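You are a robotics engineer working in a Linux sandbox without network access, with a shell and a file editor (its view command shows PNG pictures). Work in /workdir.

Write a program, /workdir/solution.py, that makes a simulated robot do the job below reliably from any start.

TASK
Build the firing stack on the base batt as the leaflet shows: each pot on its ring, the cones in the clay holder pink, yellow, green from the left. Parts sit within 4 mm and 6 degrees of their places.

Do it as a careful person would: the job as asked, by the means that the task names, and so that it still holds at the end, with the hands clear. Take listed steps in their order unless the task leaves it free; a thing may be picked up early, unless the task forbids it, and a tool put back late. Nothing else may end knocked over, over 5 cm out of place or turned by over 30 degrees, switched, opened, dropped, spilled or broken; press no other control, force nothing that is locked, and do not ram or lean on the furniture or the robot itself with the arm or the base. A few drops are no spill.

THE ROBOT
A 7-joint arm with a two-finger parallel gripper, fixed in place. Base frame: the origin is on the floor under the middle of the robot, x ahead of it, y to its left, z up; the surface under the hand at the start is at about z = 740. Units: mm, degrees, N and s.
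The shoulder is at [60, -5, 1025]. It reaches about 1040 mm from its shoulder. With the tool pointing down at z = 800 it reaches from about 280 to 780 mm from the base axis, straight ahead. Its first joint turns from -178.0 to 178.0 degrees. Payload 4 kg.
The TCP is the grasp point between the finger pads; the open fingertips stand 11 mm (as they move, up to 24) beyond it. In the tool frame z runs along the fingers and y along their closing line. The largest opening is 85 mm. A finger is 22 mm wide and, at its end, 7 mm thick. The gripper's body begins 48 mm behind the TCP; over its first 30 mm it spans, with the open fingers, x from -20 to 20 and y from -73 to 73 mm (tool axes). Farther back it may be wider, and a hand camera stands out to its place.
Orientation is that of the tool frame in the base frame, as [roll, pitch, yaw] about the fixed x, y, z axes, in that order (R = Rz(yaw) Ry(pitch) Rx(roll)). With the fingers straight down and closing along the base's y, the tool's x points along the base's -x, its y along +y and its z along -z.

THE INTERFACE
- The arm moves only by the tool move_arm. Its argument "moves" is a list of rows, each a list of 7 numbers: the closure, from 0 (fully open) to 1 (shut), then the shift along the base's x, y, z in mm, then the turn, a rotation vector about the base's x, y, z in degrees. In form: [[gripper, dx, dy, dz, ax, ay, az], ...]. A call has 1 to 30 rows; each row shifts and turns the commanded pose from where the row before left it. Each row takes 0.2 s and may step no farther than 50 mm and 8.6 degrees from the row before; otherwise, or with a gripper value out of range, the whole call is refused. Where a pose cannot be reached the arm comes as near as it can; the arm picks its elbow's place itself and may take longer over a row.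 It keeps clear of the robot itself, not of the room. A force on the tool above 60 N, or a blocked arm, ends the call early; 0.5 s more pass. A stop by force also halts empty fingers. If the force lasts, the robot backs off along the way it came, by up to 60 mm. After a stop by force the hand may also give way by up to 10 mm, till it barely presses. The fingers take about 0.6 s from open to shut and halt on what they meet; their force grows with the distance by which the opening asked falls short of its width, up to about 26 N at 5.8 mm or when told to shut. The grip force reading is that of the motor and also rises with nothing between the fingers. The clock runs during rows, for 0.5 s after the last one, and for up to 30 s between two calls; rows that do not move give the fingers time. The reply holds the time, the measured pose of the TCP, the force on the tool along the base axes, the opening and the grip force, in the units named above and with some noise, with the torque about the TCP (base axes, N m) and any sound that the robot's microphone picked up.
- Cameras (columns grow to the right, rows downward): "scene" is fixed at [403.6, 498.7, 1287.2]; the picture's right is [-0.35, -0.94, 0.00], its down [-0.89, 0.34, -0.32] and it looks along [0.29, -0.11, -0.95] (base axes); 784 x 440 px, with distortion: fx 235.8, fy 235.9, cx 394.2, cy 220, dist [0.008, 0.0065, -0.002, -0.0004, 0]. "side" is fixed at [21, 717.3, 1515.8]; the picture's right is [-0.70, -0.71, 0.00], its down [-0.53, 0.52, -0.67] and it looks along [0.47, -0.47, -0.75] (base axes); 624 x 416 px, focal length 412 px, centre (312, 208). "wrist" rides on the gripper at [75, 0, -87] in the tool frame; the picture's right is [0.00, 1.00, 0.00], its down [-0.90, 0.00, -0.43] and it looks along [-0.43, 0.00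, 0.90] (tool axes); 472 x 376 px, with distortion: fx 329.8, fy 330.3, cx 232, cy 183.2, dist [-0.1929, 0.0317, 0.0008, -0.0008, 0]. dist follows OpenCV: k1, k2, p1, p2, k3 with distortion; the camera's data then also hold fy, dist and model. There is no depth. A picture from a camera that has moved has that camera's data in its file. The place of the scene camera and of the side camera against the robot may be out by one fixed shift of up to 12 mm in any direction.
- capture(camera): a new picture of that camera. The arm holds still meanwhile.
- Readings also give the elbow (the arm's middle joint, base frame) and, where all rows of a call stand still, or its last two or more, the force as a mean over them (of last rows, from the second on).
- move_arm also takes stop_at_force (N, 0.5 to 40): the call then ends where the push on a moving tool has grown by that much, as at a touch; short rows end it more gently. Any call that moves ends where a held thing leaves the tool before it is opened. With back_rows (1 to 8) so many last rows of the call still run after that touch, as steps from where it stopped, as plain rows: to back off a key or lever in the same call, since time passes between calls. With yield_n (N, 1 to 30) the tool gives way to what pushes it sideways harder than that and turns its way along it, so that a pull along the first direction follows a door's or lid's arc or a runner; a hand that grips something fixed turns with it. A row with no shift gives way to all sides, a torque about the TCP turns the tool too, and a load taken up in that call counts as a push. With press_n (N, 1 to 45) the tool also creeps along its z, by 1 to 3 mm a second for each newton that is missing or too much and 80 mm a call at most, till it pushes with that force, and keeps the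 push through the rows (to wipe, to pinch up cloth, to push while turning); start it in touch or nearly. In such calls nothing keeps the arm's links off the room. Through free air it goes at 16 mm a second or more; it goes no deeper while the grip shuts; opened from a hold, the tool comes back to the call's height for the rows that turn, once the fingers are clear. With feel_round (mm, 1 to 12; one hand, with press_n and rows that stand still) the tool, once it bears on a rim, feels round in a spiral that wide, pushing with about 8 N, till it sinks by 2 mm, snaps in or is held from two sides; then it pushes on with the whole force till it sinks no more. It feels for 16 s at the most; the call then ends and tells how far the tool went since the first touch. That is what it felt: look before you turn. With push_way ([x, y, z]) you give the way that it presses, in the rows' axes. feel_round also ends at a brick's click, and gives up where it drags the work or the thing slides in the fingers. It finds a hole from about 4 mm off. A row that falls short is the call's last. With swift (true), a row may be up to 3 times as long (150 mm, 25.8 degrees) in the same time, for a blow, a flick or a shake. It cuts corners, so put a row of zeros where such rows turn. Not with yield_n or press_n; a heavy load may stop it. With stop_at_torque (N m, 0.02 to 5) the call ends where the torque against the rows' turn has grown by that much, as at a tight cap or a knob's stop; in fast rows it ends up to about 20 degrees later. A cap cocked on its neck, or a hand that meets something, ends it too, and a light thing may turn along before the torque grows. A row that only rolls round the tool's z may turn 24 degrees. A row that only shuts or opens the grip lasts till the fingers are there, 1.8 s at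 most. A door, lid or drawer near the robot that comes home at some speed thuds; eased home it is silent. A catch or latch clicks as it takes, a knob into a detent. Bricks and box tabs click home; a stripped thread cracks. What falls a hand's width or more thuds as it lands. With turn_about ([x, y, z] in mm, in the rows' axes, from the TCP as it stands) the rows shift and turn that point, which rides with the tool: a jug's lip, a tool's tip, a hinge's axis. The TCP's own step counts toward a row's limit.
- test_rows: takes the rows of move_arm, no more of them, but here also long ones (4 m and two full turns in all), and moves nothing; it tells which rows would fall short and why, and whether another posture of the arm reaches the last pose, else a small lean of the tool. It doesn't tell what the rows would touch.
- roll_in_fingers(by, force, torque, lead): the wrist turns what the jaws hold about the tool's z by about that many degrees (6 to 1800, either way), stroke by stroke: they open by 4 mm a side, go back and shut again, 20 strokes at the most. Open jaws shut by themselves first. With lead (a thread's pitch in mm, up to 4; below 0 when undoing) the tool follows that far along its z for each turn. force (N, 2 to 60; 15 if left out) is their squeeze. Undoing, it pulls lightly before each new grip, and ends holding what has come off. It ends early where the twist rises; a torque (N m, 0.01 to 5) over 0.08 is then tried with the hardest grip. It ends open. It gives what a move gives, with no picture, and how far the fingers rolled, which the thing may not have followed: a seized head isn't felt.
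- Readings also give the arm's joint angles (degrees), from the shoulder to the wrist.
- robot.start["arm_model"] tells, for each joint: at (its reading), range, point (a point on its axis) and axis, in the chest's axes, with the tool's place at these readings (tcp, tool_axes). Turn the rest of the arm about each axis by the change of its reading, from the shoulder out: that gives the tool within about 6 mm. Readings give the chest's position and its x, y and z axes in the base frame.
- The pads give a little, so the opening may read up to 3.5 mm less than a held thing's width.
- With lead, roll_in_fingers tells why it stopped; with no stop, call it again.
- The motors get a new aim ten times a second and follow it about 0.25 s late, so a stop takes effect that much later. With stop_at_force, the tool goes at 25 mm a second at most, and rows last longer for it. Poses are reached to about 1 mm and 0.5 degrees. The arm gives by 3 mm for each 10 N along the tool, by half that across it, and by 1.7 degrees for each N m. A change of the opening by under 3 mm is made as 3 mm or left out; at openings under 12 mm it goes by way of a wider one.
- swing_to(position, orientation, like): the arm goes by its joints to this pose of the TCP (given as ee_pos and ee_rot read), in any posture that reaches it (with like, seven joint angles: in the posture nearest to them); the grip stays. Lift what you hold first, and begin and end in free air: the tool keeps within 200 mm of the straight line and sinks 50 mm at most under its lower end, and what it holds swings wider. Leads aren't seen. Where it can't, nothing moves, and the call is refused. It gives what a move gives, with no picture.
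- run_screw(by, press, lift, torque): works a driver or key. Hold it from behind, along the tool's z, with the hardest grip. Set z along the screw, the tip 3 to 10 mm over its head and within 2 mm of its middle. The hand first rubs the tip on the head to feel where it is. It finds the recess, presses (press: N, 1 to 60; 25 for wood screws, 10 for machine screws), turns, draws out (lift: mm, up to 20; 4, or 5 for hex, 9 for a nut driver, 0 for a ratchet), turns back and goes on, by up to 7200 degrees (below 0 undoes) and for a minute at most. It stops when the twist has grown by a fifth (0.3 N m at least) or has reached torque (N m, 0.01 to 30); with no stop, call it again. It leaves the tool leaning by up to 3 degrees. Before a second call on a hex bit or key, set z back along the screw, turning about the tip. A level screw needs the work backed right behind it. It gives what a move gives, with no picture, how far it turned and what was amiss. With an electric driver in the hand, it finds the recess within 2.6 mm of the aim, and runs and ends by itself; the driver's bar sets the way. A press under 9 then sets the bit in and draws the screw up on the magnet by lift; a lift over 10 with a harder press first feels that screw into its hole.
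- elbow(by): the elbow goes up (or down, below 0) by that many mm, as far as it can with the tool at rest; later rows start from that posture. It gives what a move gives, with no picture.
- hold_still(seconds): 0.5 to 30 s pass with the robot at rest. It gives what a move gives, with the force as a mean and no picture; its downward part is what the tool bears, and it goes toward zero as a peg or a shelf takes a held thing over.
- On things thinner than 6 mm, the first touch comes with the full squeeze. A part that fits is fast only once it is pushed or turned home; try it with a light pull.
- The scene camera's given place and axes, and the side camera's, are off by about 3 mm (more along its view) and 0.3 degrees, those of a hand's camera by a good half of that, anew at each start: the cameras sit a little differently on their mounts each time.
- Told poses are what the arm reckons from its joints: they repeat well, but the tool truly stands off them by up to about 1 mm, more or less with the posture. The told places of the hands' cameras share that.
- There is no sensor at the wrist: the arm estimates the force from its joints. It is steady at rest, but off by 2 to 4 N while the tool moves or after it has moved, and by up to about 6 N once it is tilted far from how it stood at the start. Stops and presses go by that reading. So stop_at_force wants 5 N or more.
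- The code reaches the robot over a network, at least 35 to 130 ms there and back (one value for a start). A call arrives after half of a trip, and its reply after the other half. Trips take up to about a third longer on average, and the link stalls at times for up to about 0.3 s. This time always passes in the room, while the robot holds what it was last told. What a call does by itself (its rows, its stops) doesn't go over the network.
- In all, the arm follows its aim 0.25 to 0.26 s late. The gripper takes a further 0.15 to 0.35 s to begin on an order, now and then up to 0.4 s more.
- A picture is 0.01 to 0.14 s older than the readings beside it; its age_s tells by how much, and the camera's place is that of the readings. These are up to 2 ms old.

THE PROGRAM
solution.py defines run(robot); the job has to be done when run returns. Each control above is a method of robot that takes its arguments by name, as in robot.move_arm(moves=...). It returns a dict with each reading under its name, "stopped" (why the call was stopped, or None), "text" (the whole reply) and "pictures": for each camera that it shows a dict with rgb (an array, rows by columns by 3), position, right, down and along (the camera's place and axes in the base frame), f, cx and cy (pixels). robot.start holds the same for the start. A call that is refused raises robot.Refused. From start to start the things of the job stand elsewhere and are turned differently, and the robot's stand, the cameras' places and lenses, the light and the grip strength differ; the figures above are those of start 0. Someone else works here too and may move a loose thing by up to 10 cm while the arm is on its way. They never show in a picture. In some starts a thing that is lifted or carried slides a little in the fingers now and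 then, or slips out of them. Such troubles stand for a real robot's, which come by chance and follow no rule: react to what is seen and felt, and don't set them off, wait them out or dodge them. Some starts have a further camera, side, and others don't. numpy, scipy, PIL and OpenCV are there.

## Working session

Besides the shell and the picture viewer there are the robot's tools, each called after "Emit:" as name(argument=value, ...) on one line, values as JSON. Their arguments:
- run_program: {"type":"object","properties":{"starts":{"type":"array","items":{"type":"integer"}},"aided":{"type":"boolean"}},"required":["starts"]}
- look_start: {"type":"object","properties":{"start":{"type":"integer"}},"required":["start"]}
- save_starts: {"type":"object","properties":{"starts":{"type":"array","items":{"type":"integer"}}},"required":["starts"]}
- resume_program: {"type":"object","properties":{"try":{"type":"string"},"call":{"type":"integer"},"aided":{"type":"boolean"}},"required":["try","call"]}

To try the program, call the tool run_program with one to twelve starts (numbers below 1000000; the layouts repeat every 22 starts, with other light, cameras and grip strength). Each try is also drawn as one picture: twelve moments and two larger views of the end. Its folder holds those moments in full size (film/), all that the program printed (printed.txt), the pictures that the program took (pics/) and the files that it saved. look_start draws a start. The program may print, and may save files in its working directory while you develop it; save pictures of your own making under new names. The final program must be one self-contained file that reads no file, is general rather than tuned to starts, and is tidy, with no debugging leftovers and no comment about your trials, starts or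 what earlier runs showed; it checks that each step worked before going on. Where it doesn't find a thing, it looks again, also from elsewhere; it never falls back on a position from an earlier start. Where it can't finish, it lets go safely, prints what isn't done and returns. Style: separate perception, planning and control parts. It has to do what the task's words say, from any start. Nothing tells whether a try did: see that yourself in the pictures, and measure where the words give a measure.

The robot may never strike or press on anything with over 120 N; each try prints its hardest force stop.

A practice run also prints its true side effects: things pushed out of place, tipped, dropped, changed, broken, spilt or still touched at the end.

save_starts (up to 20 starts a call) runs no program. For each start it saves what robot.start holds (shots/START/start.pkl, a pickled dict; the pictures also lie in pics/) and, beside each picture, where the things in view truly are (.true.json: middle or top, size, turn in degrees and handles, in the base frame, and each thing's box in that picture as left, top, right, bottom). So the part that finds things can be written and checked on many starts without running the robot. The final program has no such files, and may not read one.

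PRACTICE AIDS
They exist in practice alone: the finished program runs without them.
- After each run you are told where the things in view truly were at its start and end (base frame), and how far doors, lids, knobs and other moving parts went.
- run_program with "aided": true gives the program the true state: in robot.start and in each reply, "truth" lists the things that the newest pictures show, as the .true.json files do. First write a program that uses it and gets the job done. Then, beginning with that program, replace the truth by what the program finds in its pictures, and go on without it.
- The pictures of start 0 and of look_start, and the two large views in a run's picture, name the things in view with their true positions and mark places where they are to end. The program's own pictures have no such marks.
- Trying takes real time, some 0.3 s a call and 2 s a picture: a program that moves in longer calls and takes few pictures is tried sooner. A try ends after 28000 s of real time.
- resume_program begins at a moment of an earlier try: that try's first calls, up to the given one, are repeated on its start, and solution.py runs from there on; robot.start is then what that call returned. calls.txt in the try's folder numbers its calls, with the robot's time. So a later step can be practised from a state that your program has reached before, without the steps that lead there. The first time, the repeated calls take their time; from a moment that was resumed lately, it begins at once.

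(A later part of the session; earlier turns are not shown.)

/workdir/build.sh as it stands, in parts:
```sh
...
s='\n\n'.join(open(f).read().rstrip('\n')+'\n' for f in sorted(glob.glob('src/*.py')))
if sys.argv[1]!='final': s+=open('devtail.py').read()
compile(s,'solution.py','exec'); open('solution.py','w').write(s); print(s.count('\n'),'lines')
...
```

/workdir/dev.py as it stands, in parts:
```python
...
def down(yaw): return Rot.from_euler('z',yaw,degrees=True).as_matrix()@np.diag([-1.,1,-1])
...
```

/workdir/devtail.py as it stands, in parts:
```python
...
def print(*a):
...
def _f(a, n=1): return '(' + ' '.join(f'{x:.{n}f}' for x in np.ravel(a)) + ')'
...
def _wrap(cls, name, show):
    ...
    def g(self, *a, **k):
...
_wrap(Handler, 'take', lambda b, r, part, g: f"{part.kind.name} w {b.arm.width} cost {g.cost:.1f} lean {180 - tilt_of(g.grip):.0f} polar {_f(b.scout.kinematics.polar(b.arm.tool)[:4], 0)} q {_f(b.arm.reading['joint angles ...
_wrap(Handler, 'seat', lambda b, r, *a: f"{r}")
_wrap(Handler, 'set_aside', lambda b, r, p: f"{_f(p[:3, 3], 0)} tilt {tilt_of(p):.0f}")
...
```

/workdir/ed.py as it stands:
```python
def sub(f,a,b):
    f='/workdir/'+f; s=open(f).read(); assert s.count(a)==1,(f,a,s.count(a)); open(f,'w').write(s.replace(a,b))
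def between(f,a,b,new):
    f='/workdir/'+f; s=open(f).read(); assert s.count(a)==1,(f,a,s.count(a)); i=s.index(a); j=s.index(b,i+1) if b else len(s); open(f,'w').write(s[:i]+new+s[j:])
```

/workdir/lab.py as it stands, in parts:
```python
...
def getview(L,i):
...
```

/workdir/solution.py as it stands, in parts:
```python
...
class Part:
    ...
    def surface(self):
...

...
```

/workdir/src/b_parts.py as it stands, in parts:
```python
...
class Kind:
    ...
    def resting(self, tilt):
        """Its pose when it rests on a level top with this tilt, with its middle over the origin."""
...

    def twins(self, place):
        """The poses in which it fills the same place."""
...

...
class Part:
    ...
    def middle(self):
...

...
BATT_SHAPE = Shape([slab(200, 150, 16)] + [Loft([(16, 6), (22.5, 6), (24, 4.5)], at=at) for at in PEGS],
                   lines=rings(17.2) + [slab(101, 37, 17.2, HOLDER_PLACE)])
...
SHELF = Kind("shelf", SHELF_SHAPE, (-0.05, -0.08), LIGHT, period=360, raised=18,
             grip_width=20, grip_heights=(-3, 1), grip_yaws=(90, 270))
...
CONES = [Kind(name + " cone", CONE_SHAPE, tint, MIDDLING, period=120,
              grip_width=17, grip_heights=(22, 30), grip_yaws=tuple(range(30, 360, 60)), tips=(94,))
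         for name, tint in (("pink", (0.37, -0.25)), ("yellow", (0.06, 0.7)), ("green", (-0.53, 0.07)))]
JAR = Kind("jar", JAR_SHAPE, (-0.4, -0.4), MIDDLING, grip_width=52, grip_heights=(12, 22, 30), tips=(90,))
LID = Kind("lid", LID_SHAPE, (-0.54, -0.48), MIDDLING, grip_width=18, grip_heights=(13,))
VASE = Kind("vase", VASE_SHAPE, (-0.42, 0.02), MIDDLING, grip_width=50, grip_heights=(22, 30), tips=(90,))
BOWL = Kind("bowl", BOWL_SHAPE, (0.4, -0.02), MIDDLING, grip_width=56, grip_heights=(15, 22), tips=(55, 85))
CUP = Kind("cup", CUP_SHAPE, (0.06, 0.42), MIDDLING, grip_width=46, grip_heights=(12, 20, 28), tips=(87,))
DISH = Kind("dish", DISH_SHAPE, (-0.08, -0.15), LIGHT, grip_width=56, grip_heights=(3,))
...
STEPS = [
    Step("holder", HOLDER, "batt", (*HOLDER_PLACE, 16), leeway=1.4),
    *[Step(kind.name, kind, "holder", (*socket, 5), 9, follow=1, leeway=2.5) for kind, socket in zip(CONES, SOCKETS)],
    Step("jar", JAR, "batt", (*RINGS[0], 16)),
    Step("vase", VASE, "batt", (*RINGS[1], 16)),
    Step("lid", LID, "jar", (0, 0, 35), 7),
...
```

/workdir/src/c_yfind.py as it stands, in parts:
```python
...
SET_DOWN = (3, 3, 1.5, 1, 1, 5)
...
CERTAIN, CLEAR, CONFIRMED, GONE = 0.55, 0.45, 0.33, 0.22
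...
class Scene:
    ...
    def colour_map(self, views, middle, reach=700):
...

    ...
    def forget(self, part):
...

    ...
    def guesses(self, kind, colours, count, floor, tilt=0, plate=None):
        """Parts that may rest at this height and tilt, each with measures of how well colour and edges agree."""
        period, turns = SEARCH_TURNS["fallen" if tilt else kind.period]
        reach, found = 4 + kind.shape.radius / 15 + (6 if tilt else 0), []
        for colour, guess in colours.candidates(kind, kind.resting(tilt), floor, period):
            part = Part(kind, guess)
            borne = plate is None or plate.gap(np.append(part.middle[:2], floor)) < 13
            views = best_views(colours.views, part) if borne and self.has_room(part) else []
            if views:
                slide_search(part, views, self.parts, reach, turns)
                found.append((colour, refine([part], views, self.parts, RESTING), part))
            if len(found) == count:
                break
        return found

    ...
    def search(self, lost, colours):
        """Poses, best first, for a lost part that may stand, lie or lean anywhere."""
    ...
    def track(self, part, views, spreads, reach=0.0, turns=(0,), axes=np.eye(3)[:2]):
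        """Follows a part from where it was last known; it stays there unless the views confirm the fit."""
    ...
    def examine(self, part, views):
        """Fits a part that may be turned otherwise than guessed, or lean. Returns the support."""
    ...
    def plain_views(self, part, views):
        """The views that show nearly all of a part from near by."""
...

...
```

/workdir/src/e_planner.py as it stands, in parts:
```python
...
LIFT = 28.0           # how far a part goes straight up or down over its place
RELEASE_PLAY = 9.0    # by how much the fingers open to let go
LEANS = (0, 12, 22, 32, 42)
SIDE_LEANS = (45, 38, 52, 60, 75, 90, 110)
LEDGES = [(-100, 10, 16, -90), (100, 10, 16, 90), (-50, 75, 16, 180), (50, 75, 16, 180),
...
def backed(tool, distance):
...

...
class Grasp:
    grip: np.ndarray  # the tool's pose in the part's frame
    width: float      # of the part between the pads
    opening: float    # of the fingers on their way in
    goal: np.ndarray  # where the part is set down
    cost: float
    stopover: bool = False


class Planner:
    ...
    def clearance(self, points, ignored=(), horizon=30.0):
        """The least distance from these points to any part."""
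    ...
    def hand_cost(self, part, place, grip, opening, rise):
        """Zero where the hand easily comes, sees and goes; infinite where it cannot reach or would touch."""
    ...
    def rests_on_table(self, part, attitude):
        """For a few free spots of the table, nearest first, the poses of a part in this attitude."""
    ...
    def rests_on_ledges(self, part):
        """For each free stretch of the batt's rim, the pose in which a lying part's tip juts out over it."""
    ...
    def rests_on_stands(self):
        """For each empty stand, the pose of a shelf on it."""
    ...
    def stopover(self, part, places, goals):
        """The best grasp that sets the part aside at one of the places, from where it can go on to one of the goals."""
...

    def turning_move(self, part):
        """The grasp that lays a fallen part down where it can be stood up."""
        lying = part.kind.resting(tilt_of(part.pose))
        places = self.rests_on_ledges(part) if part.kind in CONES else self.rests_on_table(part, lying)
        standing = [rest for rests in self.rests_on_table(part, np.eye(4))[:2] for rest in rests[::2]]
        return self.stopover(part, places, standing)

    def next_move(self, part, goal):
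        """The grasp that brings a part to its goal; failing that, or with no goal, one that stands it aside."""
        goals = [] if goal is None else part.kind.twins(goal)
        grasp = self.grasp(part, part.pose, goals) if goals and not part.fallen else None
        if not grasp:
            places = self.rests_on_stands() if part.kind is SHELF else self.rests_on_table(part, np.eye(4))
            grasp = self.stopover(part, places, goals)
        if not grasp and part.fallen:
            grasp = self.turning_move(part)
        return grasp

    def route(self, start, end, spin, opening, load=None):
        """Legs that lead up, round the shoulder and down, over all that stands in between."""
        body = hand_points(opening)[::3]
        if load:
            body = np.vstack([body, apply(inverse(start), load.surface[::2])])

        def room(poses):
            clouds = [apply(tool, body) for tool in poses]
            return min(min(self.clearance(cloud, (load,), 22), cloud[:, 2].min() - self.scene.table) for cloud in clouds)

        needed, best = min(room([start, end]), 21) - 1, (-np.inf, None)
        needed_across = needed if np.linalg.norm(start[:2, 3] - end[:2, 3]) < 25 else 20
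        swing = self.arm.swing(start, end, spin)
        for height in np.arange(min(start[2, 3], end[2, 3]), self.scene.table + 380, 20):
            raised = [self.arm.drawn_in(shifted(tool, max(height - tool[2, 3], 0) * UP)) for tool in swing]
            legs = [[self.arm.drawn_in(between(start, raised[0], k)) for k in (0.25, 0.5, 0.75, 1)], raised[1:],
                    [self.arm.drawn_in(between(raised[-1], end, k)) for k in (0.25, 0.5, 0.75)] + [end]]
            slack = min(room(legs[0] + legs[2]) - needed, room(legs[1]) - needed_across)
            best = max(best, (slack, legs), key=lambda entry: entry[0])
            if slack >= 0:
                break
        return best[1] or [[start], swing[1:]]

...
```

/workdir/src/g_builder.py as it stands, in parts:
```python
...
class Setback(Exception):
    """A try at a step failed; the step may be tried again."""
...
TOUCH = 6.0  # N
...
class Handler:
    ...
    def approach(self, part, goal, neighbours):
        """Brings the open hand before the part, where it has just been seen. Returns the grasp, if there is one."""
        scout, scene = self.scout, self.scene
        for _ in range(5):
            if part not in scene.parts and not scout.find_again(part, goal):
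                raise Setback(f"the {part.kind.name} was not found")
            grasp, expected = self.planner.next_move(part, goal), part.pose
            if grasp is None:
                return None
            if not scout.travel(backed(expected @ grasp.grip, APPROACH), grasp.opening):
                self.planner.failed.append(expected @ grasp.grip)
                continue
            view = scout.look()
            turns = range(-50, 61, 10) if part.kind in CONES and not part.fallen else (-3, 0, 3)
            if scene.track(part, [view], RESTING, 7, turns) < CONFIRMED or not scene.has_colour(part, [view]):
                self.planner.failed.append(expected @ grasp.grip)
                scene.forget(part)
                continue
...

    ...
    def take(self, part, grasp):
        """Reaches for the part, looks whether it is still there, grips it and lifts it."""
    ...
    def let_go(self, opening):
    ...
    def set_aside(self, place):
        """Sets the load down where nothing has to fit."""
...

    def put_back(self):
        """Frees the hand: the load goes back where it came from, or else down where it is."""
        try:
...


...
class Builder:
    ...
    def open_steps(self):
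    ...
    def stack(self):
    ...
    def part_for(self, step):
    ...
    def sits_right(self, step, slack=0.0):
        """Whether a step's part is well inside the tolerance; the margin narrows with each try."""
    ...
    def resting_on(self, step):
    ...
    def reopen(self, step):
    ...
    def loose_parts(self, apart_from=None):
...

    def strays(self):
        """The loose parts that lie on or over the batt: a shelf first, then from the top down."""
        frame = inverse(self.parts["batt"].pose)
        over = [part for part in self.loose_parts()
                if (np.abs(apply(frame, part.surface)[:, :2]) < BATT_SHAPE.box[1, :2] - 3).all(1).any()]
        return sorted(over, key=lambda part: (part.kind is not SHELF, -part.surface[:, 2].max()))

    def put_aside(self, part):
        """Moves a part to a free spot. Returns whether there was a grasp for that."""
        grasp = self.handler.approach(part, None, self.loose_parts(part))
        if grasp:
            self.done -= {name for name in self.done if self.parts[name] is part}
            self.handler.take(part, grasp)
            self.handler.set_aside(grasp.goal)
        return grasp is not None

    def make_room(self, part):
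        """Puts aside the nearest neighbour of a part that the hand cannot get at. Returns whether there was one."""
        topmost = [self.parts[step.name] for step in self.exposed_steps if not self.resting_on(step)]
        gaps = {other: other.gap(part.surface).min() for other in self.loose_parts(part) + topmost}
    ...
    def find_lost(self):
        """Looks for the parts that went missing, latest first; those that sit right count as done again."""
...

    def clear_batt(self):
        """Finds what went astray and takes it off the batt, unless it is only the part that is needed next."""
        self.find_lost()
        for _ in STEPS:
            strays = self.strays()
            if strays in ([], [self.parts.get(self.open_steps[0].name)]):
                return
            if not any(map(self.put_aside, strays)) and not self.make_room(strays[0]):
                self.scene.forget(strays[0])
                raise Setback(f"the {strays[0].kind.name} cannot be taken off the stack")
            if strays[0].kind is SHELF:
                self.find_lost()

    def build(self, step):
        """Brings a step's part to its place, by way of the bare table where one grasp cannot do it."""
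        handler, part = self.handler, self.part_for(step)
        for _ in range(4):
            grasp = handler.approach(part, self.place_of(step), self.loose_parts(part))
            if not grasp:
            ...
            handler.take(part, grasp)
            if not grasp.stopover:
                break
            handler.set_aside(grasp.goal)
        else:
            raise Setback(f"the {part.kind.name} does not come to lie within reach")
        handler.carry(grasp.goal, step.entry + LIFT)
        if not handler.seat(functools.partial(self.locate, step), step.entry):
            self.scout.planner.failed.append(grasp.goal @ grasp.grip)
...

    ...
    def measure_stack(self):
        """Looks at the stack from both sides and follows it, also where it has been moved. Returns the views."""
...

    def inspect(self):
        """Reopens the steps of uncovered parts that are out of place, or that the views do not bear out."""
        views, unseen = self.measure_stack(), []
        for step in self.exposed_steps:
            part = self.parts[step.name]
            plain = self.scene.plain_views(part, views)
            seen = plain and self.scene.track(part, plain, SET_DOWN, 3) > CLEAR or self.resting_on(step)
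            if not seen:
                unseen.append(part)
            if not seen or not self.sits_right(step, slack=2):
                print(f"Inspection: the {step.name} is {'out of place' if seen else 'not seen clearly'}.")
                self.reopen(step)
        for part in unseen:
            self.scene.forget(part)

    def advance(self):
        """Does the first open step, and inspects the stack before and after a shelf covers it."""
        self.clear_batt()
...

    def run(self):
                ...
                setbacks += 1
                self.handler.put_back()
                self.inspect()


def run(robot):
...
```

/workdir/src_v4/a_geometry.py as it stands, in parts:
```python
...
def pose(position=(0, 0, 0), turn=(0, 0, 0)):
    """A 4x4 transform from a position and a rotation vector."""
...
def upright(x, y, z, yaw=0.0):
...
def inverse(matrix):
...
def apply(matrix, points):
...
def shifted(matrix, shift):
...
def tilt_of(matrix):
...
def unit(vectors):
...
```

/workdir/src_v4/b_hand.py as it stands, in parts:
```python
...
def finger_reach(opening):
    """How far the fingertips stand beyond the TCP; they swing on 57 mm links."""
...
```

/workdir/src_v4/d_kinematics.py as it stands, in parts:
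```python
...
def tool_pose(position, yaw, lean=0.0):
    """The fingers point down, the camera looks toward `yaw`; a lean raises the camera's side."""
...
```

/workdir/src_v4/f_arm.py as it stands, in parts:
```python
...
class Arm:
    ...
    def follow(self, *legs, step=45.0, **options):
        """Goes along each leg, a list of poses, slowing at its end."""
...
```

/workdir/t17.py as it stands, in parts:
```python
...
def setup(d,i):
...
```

```bash
cd /workdir && python3 - <<'E'
from ed import *
P='src/b_parts.py'
sub(P,'grip_heights=(12, 22, 30), tips=(90,))','grip_heights=(12, 22, 30), tips=(90, 180))')
sub(P,'tips=(55, 85)','tips=(85, 55, 180)')
sub(P,'tips=(87,)','tips=(87, 180)')
sub('src/c_yfind.py','SEARCH_TURNS["fallen" if tilt else kind.period]','SEARCH_TURNS["fallen" if tilt % 180 else kind.period]')
E_='src/e_planner.py'
sub(E_,'SIDE_LEANS = (45, 38, 52, 60, 75, 90, 110)','SIDE_LEANS = (45, 38, 52, 60, 75, 90, 110, 122, 135)')
sub(E_,'''RELEASE_PLAY = 9.0    # by how much the fingers open to let go
''','''RELEASE_PLAY = 9.0    # by how much the fingers open to let go
DRAG = 35.0           # how far a part is slid away from what hems it in
''')
sub(E_,'''    width: float      # of the part between the pads
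''','''    width: float      # of the part between the pads; 0 if the shut fingers only bear on it
''')
between(E_,'''    def turning_move(self''','''    def route(''','''    def turning_move(self, part):
        """The grasp that lays a fallen part down where it can be stood up. One on its head is tried from all sides."""
        kind, on_head = part.kind, tilt_of(part.pose) > 150
        lying = kind.resting(kind.tips[0] if on_head else tilt_of(part.pose))
        places = self.rests_on_ledges(part) if kind in CONES else self.rests_on_table(part, lying)
        standing = [rest for rests in self.rests_on_table(part, np.eye(4))[:2] for rest in rests[::2]]
        for twin in kind.twins(part.pose)[::3] if on_head else [part.pose]:
            part.pose = twin
            grasp = self.stopover(part, places, standing)
            if grasp:
                return grasp
        return None

    def dragging_move(self, part):
        """Where the shut fingers bear on a lying part, to slide it toward bare table and away from its neighbours."""
        points = part.surface
        crown = points[points[:, 2] > points[:, 2].max() - 2].mean(0)
        below = [part] + [other for other in self.scene.parts if other.middle[2] < points[:, 2].min()]
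        ways = sorted(self.scene.bare_spots - crown[:2], key=np.linalg.norm)[:40]
        shift = max((DRAG * unit(np.append(way, 0)) for way in ways), default=np.zeros(3),
                    key=lambda shift: sum(self.clearance(points + k * shift, below) for k in (0.2, 0.5, 1)))
        if self.clearance(points + shift, below) < self.clearance(points, below) + 8:
            return None
        goal, options = shifted(part.pose, shift), []
        for yaw, lean in itertools.product(range(0, 360, 15), LEANS[:3]):
            grip = inverse(part.pose) @ backed(tool_pose(crown, yaw, lean), finger_reach(0) + 4)
            cost = sum(self.hand_cost(part, place, grip, 0, LIFT) for place in (part.pose, goal)) + lean / 5
            options.append(Grasp(grip, 0, 0, goal, cost, stopover=True))
        return min((option for option in options if option.cost < np.inf), key=lambda option: option.cost, default=None)

    def next_move(self, part, goal):
        """The grasp that brings a part to its goal; failing that, or with no goal, one that moves it aside."""
        goals = [] if goal is None else part.kind.twins(goal)
        grasp = self.grasp(part, part.pose, goals) if goals and not part.fallen else None
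        if not grasp:
            places = self.rests_on_stands() if part.kind is SHELF else self.rests_on_table(part, np.eye(4))
            grasp = self.stopover(part, places, goals)
        if not grasp and part.fallen:
            grasp = self.turning_move(part) or self.dragging_move(part)
        return grasp

''')
G='src/g_builder.py'
sub(G,'''    def put_back(self):''','''    def drag(self, part, grasp):
        """Bears on a part with the shut fingers and slides it along."""
        arm, tool = self.arm, part.pose @ grasp.grip
        arm.follow([backed(tool, 10)], step=10)
        arm.follow([backed(tool, -10)], step=2, stop_at_force=TOUCH)
        arm.follow([shifted(arm.aim, (grasp.goal - part.pose)[:3, 3])], step=4, press_n=TOUCH + 2)
        arm.aim, part.pose = arm.tool, grasp.goal
        self.scene.forget(part)
        self.let_go(0)

    def move_aside(self, part, grasp):
        if grasp.width:
            self.take(part, grasp)
            self.set_aside(grasp.goal)
        else:
            self.drag(part, grasp)

    def put_back(self):''')
sub(G,'''            self.handler.take(part, grasp)
            self.handler.set_aside(grasp.goal)
''','''            self.handler.move_aside(part, grasp)
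''')
sub(G,'''            handler.take(part, grasp)
            if not grasp.stopover:
                break
            handler.set_aside(grasp.goal)
        else:
            raise Setback(f"the {part.kind.name} does not come to lie within reach")
''','''            if not grasp.stopover:
                break
            handler.move_aside(part, grasp)
        else:
            raise Setback(f"the {part.kind.name} does not come to lie within reach")
        handler.take(part, grasp)
''')
sub(G,'''        for _ in range(4):
            grasp = handler.approach''','''        for _ in range(5):
            grasp = handler.approach''')
sub(G,'''        over = [part for part in self.loose_parts()
                if (np.abs(apply(frame, part.surface)[:, :2]) < BATT_SHAPE.box[1, :2] - 3).all(1).any()]
''','''        flat = {part: apply(frame @ part.pose, part.kind.shape.core)[:, :2] for part in self.loose_parts()}
        over = [part for part in flat if (np.abs(flat[part]) < BATT_SHAPE.box[1, :2] - 2).all(1).any()]
''')
between(G,'''    def clear_batt(self''','''    def build(self''','''    def clear_batt(self):
        """Takes strays off the stack, unless there is only the part that is needed next and it hides nothing."""
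        for _ in STEPS:
            self.find_lost()
            strays, step = self.strays(), self.open_steps[0]
            only_next = strays == [self.parts.get(step.name)]
            if not strays or only_next and (step.kind is not SHELF or self.sits_right(step, slack=2)):
                return
            if not any(map(self.put_aside, strays)) and not self.make_room(strays[0]):
                self.scene.forget(strays[0])
                raise Setback(f"the {strays[0].kind.name} cannot be taken off the stack")
            if strays[0].kind is SHELF:
                self.inspect()

''')
between(G,'''    def inspect(self''','''    def advance(self''','''    def inspect(self):
        """Reopens the steps of uncovered parts that are out of place, or that the views do not bear out."""
        views, doubted, shaken = self.measure_stack(), [], set()
        for step in self.exposed_steps:
            part = self.parts[step.name]
            plain = self.scene.plain_views(part, views)
            trusted = self.scene.track(part, plain, SET_DOWN, 3) > CLEAR if plain else step.name not in shaken
            if not trusted and not self.resting_on(step):
                doubted.append(part)
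            if part in doubted or not self.sits_right(step, slack=2):
                print(f"Inspection: the {step.name} is {'in doubt' if part in doubted else 'out of place'}.")
                self.reopen(step)
                shaken.add(step.base)
        for part in doubted:
            self.scene.forget(part)

''')
sub(G,'''                self.handler.put_back()
                self.inspect()
''','''                self.handler.put_back()
                self.find_lost()
                self.inspect()
''')
sub('devtail.py',"_wrap(Handler, 'seat'","_wrap(Handler, 'drag', lambda b, r, part, g: f\"{part.kind.name} {_f(g.goal[:3, 3])} F {_f(b.arm.reading['ft_force'])}\")\n_wrap(Handler, 'seat'")
E
cat > t42.py <<'E'
from t17 import *
L,S,K,P=setup('033_start3301',40)
c=[p for p in S.parts if p.kind is CONES[1]][0]
t=time.time(); g=P.next_move(c,None); print(time.time()-t, g and (g.width,g.cost,(g.goal-c.pose)[:3,3],tilt_of(c.pose@g.grip)))
L,S,K,P=setup('033_start3308',173); V=[getview(L,j) for j in range(173,176)]
for v in V: v.eye=S.eye
lost=Part(BOWL,upright(319,-391,908)); G=S.search(lost,S.colour_map(V,np.array([319,-391,740.]),280)); print([(g[:3,3].round(),round(tilt_of(g))) for g in G])
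b=Part(BOWL,G[0]); W=[getview(L,j) for j in (178,179)]
for v in W: v.eye=S.eye
print(S.examine(b,W),b.pose[:3,3],tilt_of(b.pose)); S.parts.append(b)
t=time.time(); g=P.next_move(b,upright(544,-217,847)); print(time.time()-t, g and (g.width,g.cost,g.goal[:3,3],tilt_of(g.goal),tilt_of(b.pose@g.grip),tilt_of(g.goal@g.grip)))
E
python3 t42.py
```

```text
0.98722243309021 (0, 0.0, array([33.86,  8.88,  0.  ]), np.float64(179.99999914622634))
[(array([ 182., -449.,  776.]), 180), (array([ 210., -429.,  764.]), 85), (array([ 193., -447.,  739.]), 0), (array([ 155., -454.,  764.]), 85), (array([ 165., -482.,  764.]), 85), (array([ 208., -429.,  764.]), 85)]
0.5920893395027698 [ 183.44 -447.69  775.99] 179.98402266032343
12.22677993774414 (56, np.float64(5.980535588594849), array([ 170.45, -490.71,  764.2 ]), np.float64(85.0), np.float64(134.9909188800913), np.float64(130.0))
```

```bash
cd /workdir && python3 - <<'E'
from ed import *
G='src/g_builder.py'
between(G,'''    def strays(self''','''    def put_aside(self''','''    def strays(self):
        """The loose parts on or over the batt that are in the next step's way: a shelf alone, or else all, top down."""
        step, frame = self.open_steps[0], inverse(self.parts["batt"].pose)
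        wanted = self.part_for(step)
        loose = self.loose_parts(wanted if step.kind is not SHELF or self.sits_right(step, slack=2) else None)
        over = [part for part in loose
                if (np.abs(apply(frame @ part.pose, part.kind.shape.core)) < BATT_SHAPE.box[1])[:, :2].all(1).any()]
        over.sort(key=lambda part: -part.surface[:, 2].max())
        return [part for part in over if part.kind is SHELF][:1] or over

''')
between(G,'''    def clear_batt(self''','''    def build(self''','''    def clear_batt(self):
        """Finds what went astray and takes it off the stack."""
        for _ in range(6):
            self.find_lost()
            strays = self.strays()
            if not strays:
                return
            moved_off = [stray for stray in strays if self.put_aside(stray)]
            if not moved_off and not self.make_room(strays[0]):
                self.scene.forget(strays[0])
                raise Setback(f"the {strays[0].kind.name} cannot be taken off the stack")
            if strays[0].kind is SHELF:
                self.inspect()

''')
E
./build.sh && cat faults4.py >> solution.py; cp -r src src_v5
```

```text
1994 lines
```

Emit:
run_program(starts=[3301,3308,3304,3309,3310,3311], aided=true)

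```text
start 3301: the program ran to its end; ended at 748 s after 489 calls; force stops 0; side effects: none; picture: runs/034_start3301/film.png
truly, at the start (base frame, mm): base batt middle [229.0, -507.0, 752.0], turned 170.0 degrees; tall kiln prop middle [442.0, -457.0, 787.0], turned 65.0 degrees; tall kiln prop middle [229.0, -354.0, 787.0], turned 24.0 degrees; tall kiln prop middle [279.0, -368.0, 787.0], turned 81.0 degrees; short kiln prop middle [406.0, -353.0, 773.0], turned -2.0 degrees; short kiln prop middle [-49.0, -387.0, 773.0], turned 56.0 degrees; short kiln prop middle [174.0, -360.0, 773.0], turned -17.0 degrees; slotted shelf middle [505.0, -615.0, 762.0], turned 180.0 degrees; slotted shelf middle [-5.0, -639.0, 762.0], turned 175.0 degrees; cone holder middle [177.0, -648.0, 747.0], turned 178.0 degrees; firing cone middle [283.0, -668.0, 769.0], turned 172.0 degrees; firing cone middle [379.0, -421.0, 769.0], turned -81.0 degrees; firing cone middle [323.0, -673.0, 769.0], turned 172.0 degrees; salt jar middle [472.0, -384.0, 761.0], turned 140.0 degrees; salt jar lid middle [598.0, -443.0, 753.0], turned 141.0 degrees; bud vase middle [-52.0, -490.0, 773.0], turned -161.0 degrees
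truly, at the end (base frame, mm): base batt middle [229.0, -507.0, 752.0], turned 170.0 degrees; tall kiln prop middle [321.0, -466.0, 803.0], turned 84.0 degrees; tall kiln prop middle [157.0, -436.0, 803.0], turned 21.0 degrees; tall kiln prop middle [218.0, -564.0, 803.0], turned 72.0 degrees; short kiln prop middle [157.0, -436.0, 875.0], turned -42.0 degrees; short kiln prop middle [321.0, -466.0, 875.0], turned 106.0 degrees; short kiln prop middle [218.0, -565.0, 875.0], turned -12.0 degrees; slotted shelf middle [229.0, -508.0, 896.0], turned 170.0 degrees; slotted shelf middle [229.0, -507.0, 838.0], turned 170.0 degrees; cone holder middle [237.0, -459.0, 763.0], turned 170.0 degrees; firing cone middle [267.0, -465.0, 790.0], turned 170.0 degrees; firing cone middle [241.0, -455.0, 790.0], turned -70.0 degrees; firing cone middle [211.0, -450.0, 790.0], turned -70.0 degrees; salt jar middle [290.0, -542.0, 777.0], turned 115.0 degrees; salt jar lid middle [289.0, -543.0, 804.0], turned 116.0 degrees; bud vase middle [159.0, -519.0, 789.0], turned -139.0 degrees
[191s] Setback: the vase was dropped.
[285s] Setback: the tall prop was dropped.
[383s] Setback: the tall prop was dropped.
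[474s] Setback: the dish slipped out of the fingers.
[543s] Setback: the cup was dropped.
[598s] Setback: the bowl was dropped.
[748s] The stack is built.

start 3308: the program ran to its end; ended at 1186 s after 633 calls; force stops 0; side effects: none; picture: runs/034_start3308/film.png
truly, at the start (base frame, mm): base batt middle [479.0, -242.0, 752.0], turned -138.0 degrees; tall kiln prop middle [814.0, 105.0, 787.0], turned -153.0 degrees; tall kiln prop middle [426.0, -86.0, 787.0], turned -92.0 degrees; tall kiln prop middle [554.0, 13.0, 787.0], turned 51.0 degrees; short kiln prop middle [391.0, -138.0, 773.0], turned 83.0 degrees; short kiln prop middle [368.0, -329.0, 773.0], turned 134.0 degrees; short kiln prop middle [332.0, -191.0, 773.0], turned -47.0 degrees; slotted shelf middle [774.0, -87.0, 762.0], turned -134.0 degrees; slotted shelf middle [413.0, -511.0, 762.0], turned -124.0 degrees; cone holder middle [583.0, -411.0, 747.0], turned 64.0 degrees; firing cone middle [525.0, -357.0, 769.0], turned -26.0 degrees; firing cone middle [715.0, -218.0, 769.0], turned -112.0 degrees; firing cone middle [801.0, -219.0, 769.0], turned -43.0 degrees; salt jar middle [685.0, 66.0, 761.0], turned -174.0 degrees; salt jar lid middle [489.0, -33.0, 753.0], turned 30.0 degrees; bud vase middle [197.0, -430.0, 773.0], turned 84.0 degrees
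truly, at the end (base frame, mm): base batt middle [479.0, -242.0, 752.0], turned -138.0 degrees; tall kiln prop middle [504.0, -145.0, 803.0], turned -156.0 degrees; tall kiln prop middle [517.0, -285.0, 803.0], turned -103.0 degrees; tall kiln prop middle [379.0, -254.0, 803.0], turned 0.0 degrees; short kiln prop middle [518.0, -285.0, 875.0], turned 65.0 degrees; short kiln prop middle [504.0, -144.0, 875.0], turned 146.0 degrees; short kiln prop middle [379.0, -254.0, 875.0], turned -50.0 degrees; slotted shelf middle [742.0, -116.0, 762.0], turned -134.0 degrees; slotted shelf middle [479.0, -242.0, 838.0], turned -138.0 degrees; cone holder middle [446.0, -205.0, 763.0], turned -138.0 degrees; firing cone middle [464.0, -184.0, 790.0], turned 102.0 degrees; firing cone middle [446.0, -205.0, 790.0], turned -139.0 degrees; firing cone middle [424.0, -225.0, 790.0], turned -139.0 degrees; salt jar middle [545.0, -216.0, 777.0], turned 153.0 degrees; salt jar lid middle [545.0, -216.0, 804.0], turned 12.0 degrees; bud vase middle [446.0, -304.0, 789.0], turned 111.0 degrees
[85s] Setback: the cone holder was dropped.
[146s] Setback: the pink cone was dropped.
[191s] Setback: the fingers missed the pink cone.
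[439s] Setback: the yellow cone was dropped.
[705s] Setback: the tall prop was dropped.
[970s] Setback: the shelf was dropped.
[1024s] Setback: no grasp suits the shelf.
[1078s] Setback: no grasp suits the shelf.
[1132s] Setback: no grasp suits the shelf.
[1186s] Not done: top shelf.

start 3304: the program ran to its end; ended at 1234 s after 742 calls; force stops 0; side effects: none; picture: runs/034_start3304/film.png
truly, at the start (base frame, mm): base batt middle [459.0, 276.0, 752.0], turned -45.0 degrees; tall kiln prop middle [526.0, 109.0, 787.0], turned 139.0 degrees; tall kiln prop middle [121.0, 528.0, 787.0], turned -86.0 degrees; tall kiln prop middle [221.0, 312.0, 787.0], turned -62.0 degrees; short kiln prop middle [576.0, -17.0, 773.0], turned 14.0 degrees; short kiln prop middle [526.0, 40.0, 773.0], turned 96.0 degrees; short kiln prop middle [693.0, -82.0, 773.0], turned 111.0 degrees; slotted shelf middle [350.0, 496.0, 762.0], turned -46.0 degrees; slotted shelf middle [732.0, 148.0, 762.0], turned -46.0 degrees; cone holder middle [656.0, 300.0, 747.0], turned -98.0 degrees; firing cone middle [616.0, 378.0, 769.0], turned -171.0 degrees; firing cone middle [524.0, 504.0, 769.0], turned -70.0 degrees; firing cone middle [524.0, 386.0, 769.0], turned -43.0 degrees; salt jar middle [184.0, 390.0, 761.0], turned -119.0 degrees; salt jar lid middle [100.0, 457.0, 753.0], turned -51.0 degrees; bud vase middle [827.0, -41.0, 773.0], turned -95.0 degrees
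truly, at the end (base frame, mm): base batt middle [459.0, 276.0, 752.0], turned -45.0 degrees; tall kiln prop middle [360.0, 295.0, 803.0], turned 168.0 degrees; tall kiln prop middle [476.0, 177.0, 803.0], turned -146.0 degrees; tall kiln prop middle [499.0, 317.0, 803.0], turned -92.0 degrees; short kiln prop middle [361.0, 294.0, 875.0], turned 59.0 degrees; short kiln prop middle [499.0, 316.0, 875.0], turned 126.0 degrees; short kiln prop middle [476.0, 177.0, 875.0], turned 147.0 degrees; slotted shelf middle [459.0, 277.0, 896.0], turned -45.0 degrees; slotted shelf middle [459.0, 276.0, 838.0], turned -45.0 degrees; cone holder middle [425.0, 242.0, 763.0], turned -45.0 degrees; firing cone middle [403.0, 258.0, 790.0], turned -165.0 degrees; firing cone middle [425.0, 241.0, 790.0], turned -45.0 degrees; firing cone middle [446.0, 220.0, 790.0], turned -46.0 degrees; salt jar middle [429.0, 340.0, 777.0], turned -146.0 degrees; salt jar lid middle [429.0, 340.0, 804.0], turned -95.0 degrees; bud vase middle [523.0, 247.0, 789.0], turned -152.0 degrees
[194s] Setback: the vase was dropped.
[262s] Setback: the lid was dropped.
[345s] Inspection: the jar is out of place.
[587s] Setback: the bowl was dropped.
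[668s] Setback: the short prop was dropped.
[771s] Setback: the shelf was dropped.
[820s] Inspection: the bowl is in doubt.
[820s] Inspection: the dish is in doubt.
[1234s] The stack is built.

start 3309: the program ran to its end; ended at 796 s after 493 calls; force stops 0; side effects: none; picture: runs/034_start3309/film.png
truly, at the start (base frame, mm): base batt middle [262.0, -516.0, 752.0], turned -172.0 degrees; tall kiln prop middle [149.0, -390.0, 787.0], turned 153.0 degrees; tall kiln prop middle [547.0, -412.0, 787.0], turned -63.0 degrees; tall kiln prop middle [509.0, -354.0, 787.0], turned -71.0 degrees; short kiln prop middle [33.0, -389.0, 773.0], turned 149.0 degrees; short kiln prop middle [99.0, -442.0, 773.0], turned -62.0 degrees; short kiln prop middle [44.0, -484.0, 773.0], turned -178.0 degrees; slotted shelf middle [526.0, -587.0, 762.0], turned 159.0 degrees; slotted shelf middle [-5.0, -615.0, 762.0], turned -180.0 degrees; cone holder middle [137.0, -715.0, 747.0], turned 21.0 degrees; firing cone middle [262.0, -735.0, 769.0], turned -142.0 degrees; firing cone middle [454.0, -732.0, 769.0], turned 63.0 degrees; firing cone middle [287.0, -668.0, 769.0], turned -167.0 degrees; salt jar middle [617.0, -410.0, 761.0], turned -100.0 degrees; salt jar lid middle [215.0, -375.0, 753.0], turned -14.0 degrees; bud vase middle [-172.0, -421.0, 773.0], turned -86.0 degrees
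truly, at the end (base frame, mm): base batt middle [262.0, -516.0, 752.0], turned -172.0 degrees; tall kiln prop middle [270.0, -573.0, 803.0], turned 161.0 degrees; tall kiln prop middle [172.0, -471.0, 803.0], turned -100.0 degrees; tall kiln prop middle [337.0, -449.0, 803.0], turned -94.0 degrees; short kiln prop middle [271.0, -574.0, 875.0], turned 171.0 degrees; short kiln prop middle [172.0, -471.0, 875.0], turned -55.0 degrees; short kiln prop middle [336.0, -448.0, 875.0], turned -139.0 degrees; slotted shelf middle [262.0, -516.0, 896.0], turned -172.0 degrees; slotted shelf middle [262.0, -517.0, 838.0], turned -172.0 degrees; cone holder middle [255.0, -467.0, 763.0], turned -172.0 degrees; firing cone middle [285.0, -463.0, 790.0], turned -172.0 degrees; firing cone middle [255.0, -468.0, 790.0], turned -174.0 degrees; firing cone middle [228.0, -467.0, 790.0], turned -52.0 degrees; salt jar middle [331.0, -532.0, 777.0], turned -123.0 degrees; salt jar lid middle [331.0, -532.0, 804.0], turned -6.0 degrees; bud vase middle [200.0, -549.0, 789.0], turned -47.0 degrees
[202s] Setback: the vase was dropped.
[433s] Setback: the cup was dropped.
[514s] Setback: the bowl was dropped.
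[596s] Setback: the short prop was dropped.
[676s] Setback: the short prop was dropped.
[796s] The stack is built.

start 3310: the program ran to its end; ended at 2382 s after 919 calls; force stops 0; side effects: none; picture: runs/034_start3310/film.png
truly, at the start (base frame, mm): base batt middle [262.0, -435.0, 752.0], turned -180.0 degrees; tall kiln prop middle [639.0, -322.0, 787.0], turned 39.0 degrees; tall kiln prop middle [651.0, -386.0, 787.0], turned 104.0 degrees; tall kiln prop middle [295.0, -324.0, 787.0], turned -84.0 degrees; short kiln prop middle [224.0, -307.0, 773.0], turned -176.0 degrees; short kiln prop middle [-67.0, -401.0, 773.0], turned 64.0 degrees; short kiln prop middle [175.0, -309.0, 773.0], turned -26.0 degrees; slotted shelf middle [584.0, -573.0, 762.0], turned -178.0 degrees; slotted shelf middle [13.0, -576.0, 762.0], turned 178.0 degrees; cone holder middle [205.0, -644.0, 747.0], turned -145.0 degrees; firing cone middle [239.0, -567.0, 769.0], turned -49.0 degrees; firing cone middle [296.0, -651.0, 769.0], turned 143.0 degrees; firing cone middle [431.0, -676.0, 769.0], turned 71.0 degrees; salt jar middle [448.0, -440.0, 761.0], turned -19.0 degrees; salt jar lid middle [578.0, -441.0, 753.0], turned -25.0 degrees; bud vase middle [-158.0, -412.0, 773.0], turned 129.0 degrees
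truly, at the end (base frame, mm): base batt middle [262.0, -435.0, 752.0], turned -180.0 degrees; tall kiln prop middle [345.0, -378.0, 803.0], turned 8.0 degrees; tall kiln prop middle [179.0, -378.0, 803.0], turned 59.0 degrees; tall kiln prop middle [262.0, -493.0, 803.0], turned -104.0 degrees; short kiln prop middle [224.0, -307.0, 773.0], turned -176.0 degrees; short kiln prop middle [-67.0, -401.0, 773.0], turned 64.0 degrees; short kiln prop middle [175.0, -309.0, 773.0], turned -26.0 degrees; slotted shelf middle [584.0, -573.0, 762.0], turned -178.0 degrees; slotted shelf middle [262.0, -435.0, 838.0], turned -180.0 degrees; cone holder middle [263.0, -386.0, 763.0], turned -179.0 degrees; firing cone middle [290.0, -382.0, 790.0], turned 61.0 degrees; firing cone middle [263.0, -386.0, 790.0], turned -179.0 degrees; firing cone middle [234.0, -386.0, 790.0], turned -179.0 degrees; salt jar middle [328.0, -459.0, 777.0], turned -35.0 degrees; salt jar lid middle [328.0, -459.0, 804.0], turned -40.0 degrees; bud vase middle [196.0, -459.0, 789.0], turned 175.0 degrees
[105s] Setback: the pink cone was dropped.
[236s] Setback: the jar was dropped.
[399s] Setback: the tall prop was dropped.
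[541s] Setback: the cup was dropped.
[626s] Setback: the bowl was dropped.
[1090s] Setback: the bowl was not found.
[1621s] Setback: the bowl was not found.
[2165s] Setback: the bowl was not found.
[2381s] Not done: bowl, left short prop, right short prop, back short prop, top shelf.

start 3311: the program ran to its end; ended at 509 s after 275 calls; force stops 0; side effects: none; picture: runs/034_start3311/film.png
truly, at the start (base frame, mm): base batt middle [473.0, -8.0, 752.0], turned -1.0 degrees; tall kiln prop middle [365.0, 302.0, 787.0], turned 161.0 degrees; tall kiln prop middle [547.0, 400.0, 787.0], turned -34.0 degrees; tall kiln prop middle [358.0, 152.0, 787.0], turned -119.0 degrees; short kiln prop middle [493.0, -122.0, 773.0], turned 112.0 degrees; short kiln prop middle [369.0, -189.0, 773.0], turned -168.0 degrees; short kiln prop middle [524.0, -191.0, 773.0], turned 27.0 degrees; slotted shelf middle [625.0, 216.0, 762.0], turned -89.0 degrees; slotted shelf middle [633.0, -342.0, 762.0], turned -91.0 degrees; cone holder middle [663.0, -132.0, 747.0], turned -109.0 degrees; firing cone middle [732.0, -69.0, 769.0], turned 86.0 degrees; firing cone middle [734.0, -10.0, 769.0], turned 142.0 degrees; firing cone middle [734.0, 102.0, 769.0], turned 9.0 degrees; salt jar middle [460.0, 293.0, 761.0], turned -151.0 degrees; salt jar lid middle [412.0, 418.0, 753.0], turned -19.0 degrees; bud vase middle [448.0, -438.0, 773.0], turned 131.0 degrees
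truly, at the end (base frame, mm): base batt middle [473.0, -8.0, 752.0], turned -1.0 degrees; tall kiln prop middle [365.0, 302.0, 787.0], turned 161.0 degrees; tall kiln prop middle [547.0, 400.0, 787.0], turned -34.0 degrees; tall kiln prop middle [358.0, 152.0, 787.0], turned -119.0 degrees; short kiln prop middle [473.0, -308.0, 773.0], turned 97.0 degrees; short kiln prop middle [369.0, -189.0, 773.0], turned -168.0 degrees; short kiln prop middle [524.0, -191.0, 773.0], turned 27.0 degrees; slotted shelf middle [625.0, 216.0, 762.0], turned -89.0 degrees; slotted shelf middle [633.0, -342.0, 762.0], turned -91.0 degrees; cone holder middle [473.0, -57.0, 763.0], turned -1.0 degrees; firing cone middle [441.0, -60.0, 790.0], turned 119.0 degrees; firing cone middle [472.0, -61.0, 790.0], turned 119.0 degrees; firing cone middle [599.0, -20.0, 748.0], turned -29.0 degrees; salt jar middle [460.0, 293.0, 761.0], turned -151.0 degrees; salt jar lid middle [412.0, 418.0, 753.0], turned -19.0 degrees; bud vase middle [448.0, -438.0, 773.0], turned 131.0 degrees
[106s] Setback: the pink cone was dropped.
[245s] Setback: no grasp suits the pink cone.
[390s] Setback: the green cone was dropped.
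[420s] Setback: no grasp suits the green cone.
[450s] Setback: no grasp suits the green cone.
[479s] Setback: no grasp suits the green cone.
[509s] Not done: green cone, jar, vase, lid, left tall prop, right tall prop, back tall prop, lower shelf, dish, cup, bowl, left short prop, right short prop, back short prop, top shelf.
```

```bash
cd /workdir && ls && wc -l src/*.py && cat build.sh && ls runs | tail -30
```

```text
a.txt
b.txt
build.sh
core0.py
dev.py
devtail.py
ed.py
ev.py
ev2.py
ev3.py
ev4.sh
exp1.py
faults.py
faults2.py
faults3.py
faults4.py
geo.py
lab.py
light.pkl
main_explore.py
main_survey.py
p_flat.pkl
pics
runs
sheet.py
shots
solution.py
src
src_v1
src_v2
src_v3
src_v4
src_v5
start0
state.py
t1.py
t10.py
t11.py
t12.py
t13.py
t14.py
t15.py
t16.py
t17.py
t18.py
t19.py
t2.py
t20.py
t21.py
t22.py
t23.py
t24.py
t25.py
t26.py
t27.py
t28.py
t29.py
t3.py
t30.py
t31.py
t32.py
t33.py
t34.py
t35.py
t36.py
t37.py
t38.py
t39.py
t4.py
t40.py
t41.py
t42.py
t5.py
t6.py
t7.py
t8.py
t9.py
tl.py
v
wreck.pkl
  240 src/a_geometry.py
   38 src/b_hand.py
  158 src/b_parts.py
   98 src/c_view.py
  160 src/c_xfit.py
  271 src/c_yfind.py
   70 src/d_kinematics.py
  265 src/e_planner.py
   86 src/f_arm.py
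  515 src/g_builder.py
 1901 total
#!/bin/bash
cd /workdir; python3 - "$1" <<'PY'
import glob,sys
s='\n\n'.join(open(f).read().rstrip('\n')+'\n' for f in sorted(glob.glob('src/*.py')))
if sys.argv[1]!='final': s+=open('devtail.py').read()
compile(s,'solution.py','exec'); open('solution.py','w').write(s); print(s.count('\n'),'lines')
PY
031_start2211
031_start3305
031_start3319
031_start4402
031_start4409
031_start55007
031_start66018
031_start770002
031_start770009
031_start770013
031_start770019
031_start77777
032_start2203
032_start2205
032_start4402
032_start770019
033_start3300
033_start3301
033_start3302
033_start3303
033_start3304
033_start3306
033_start3307
033_start3308
034_start3301
034_start3304
034_start3308
034_start3309
034_start3310
034_start3311
```

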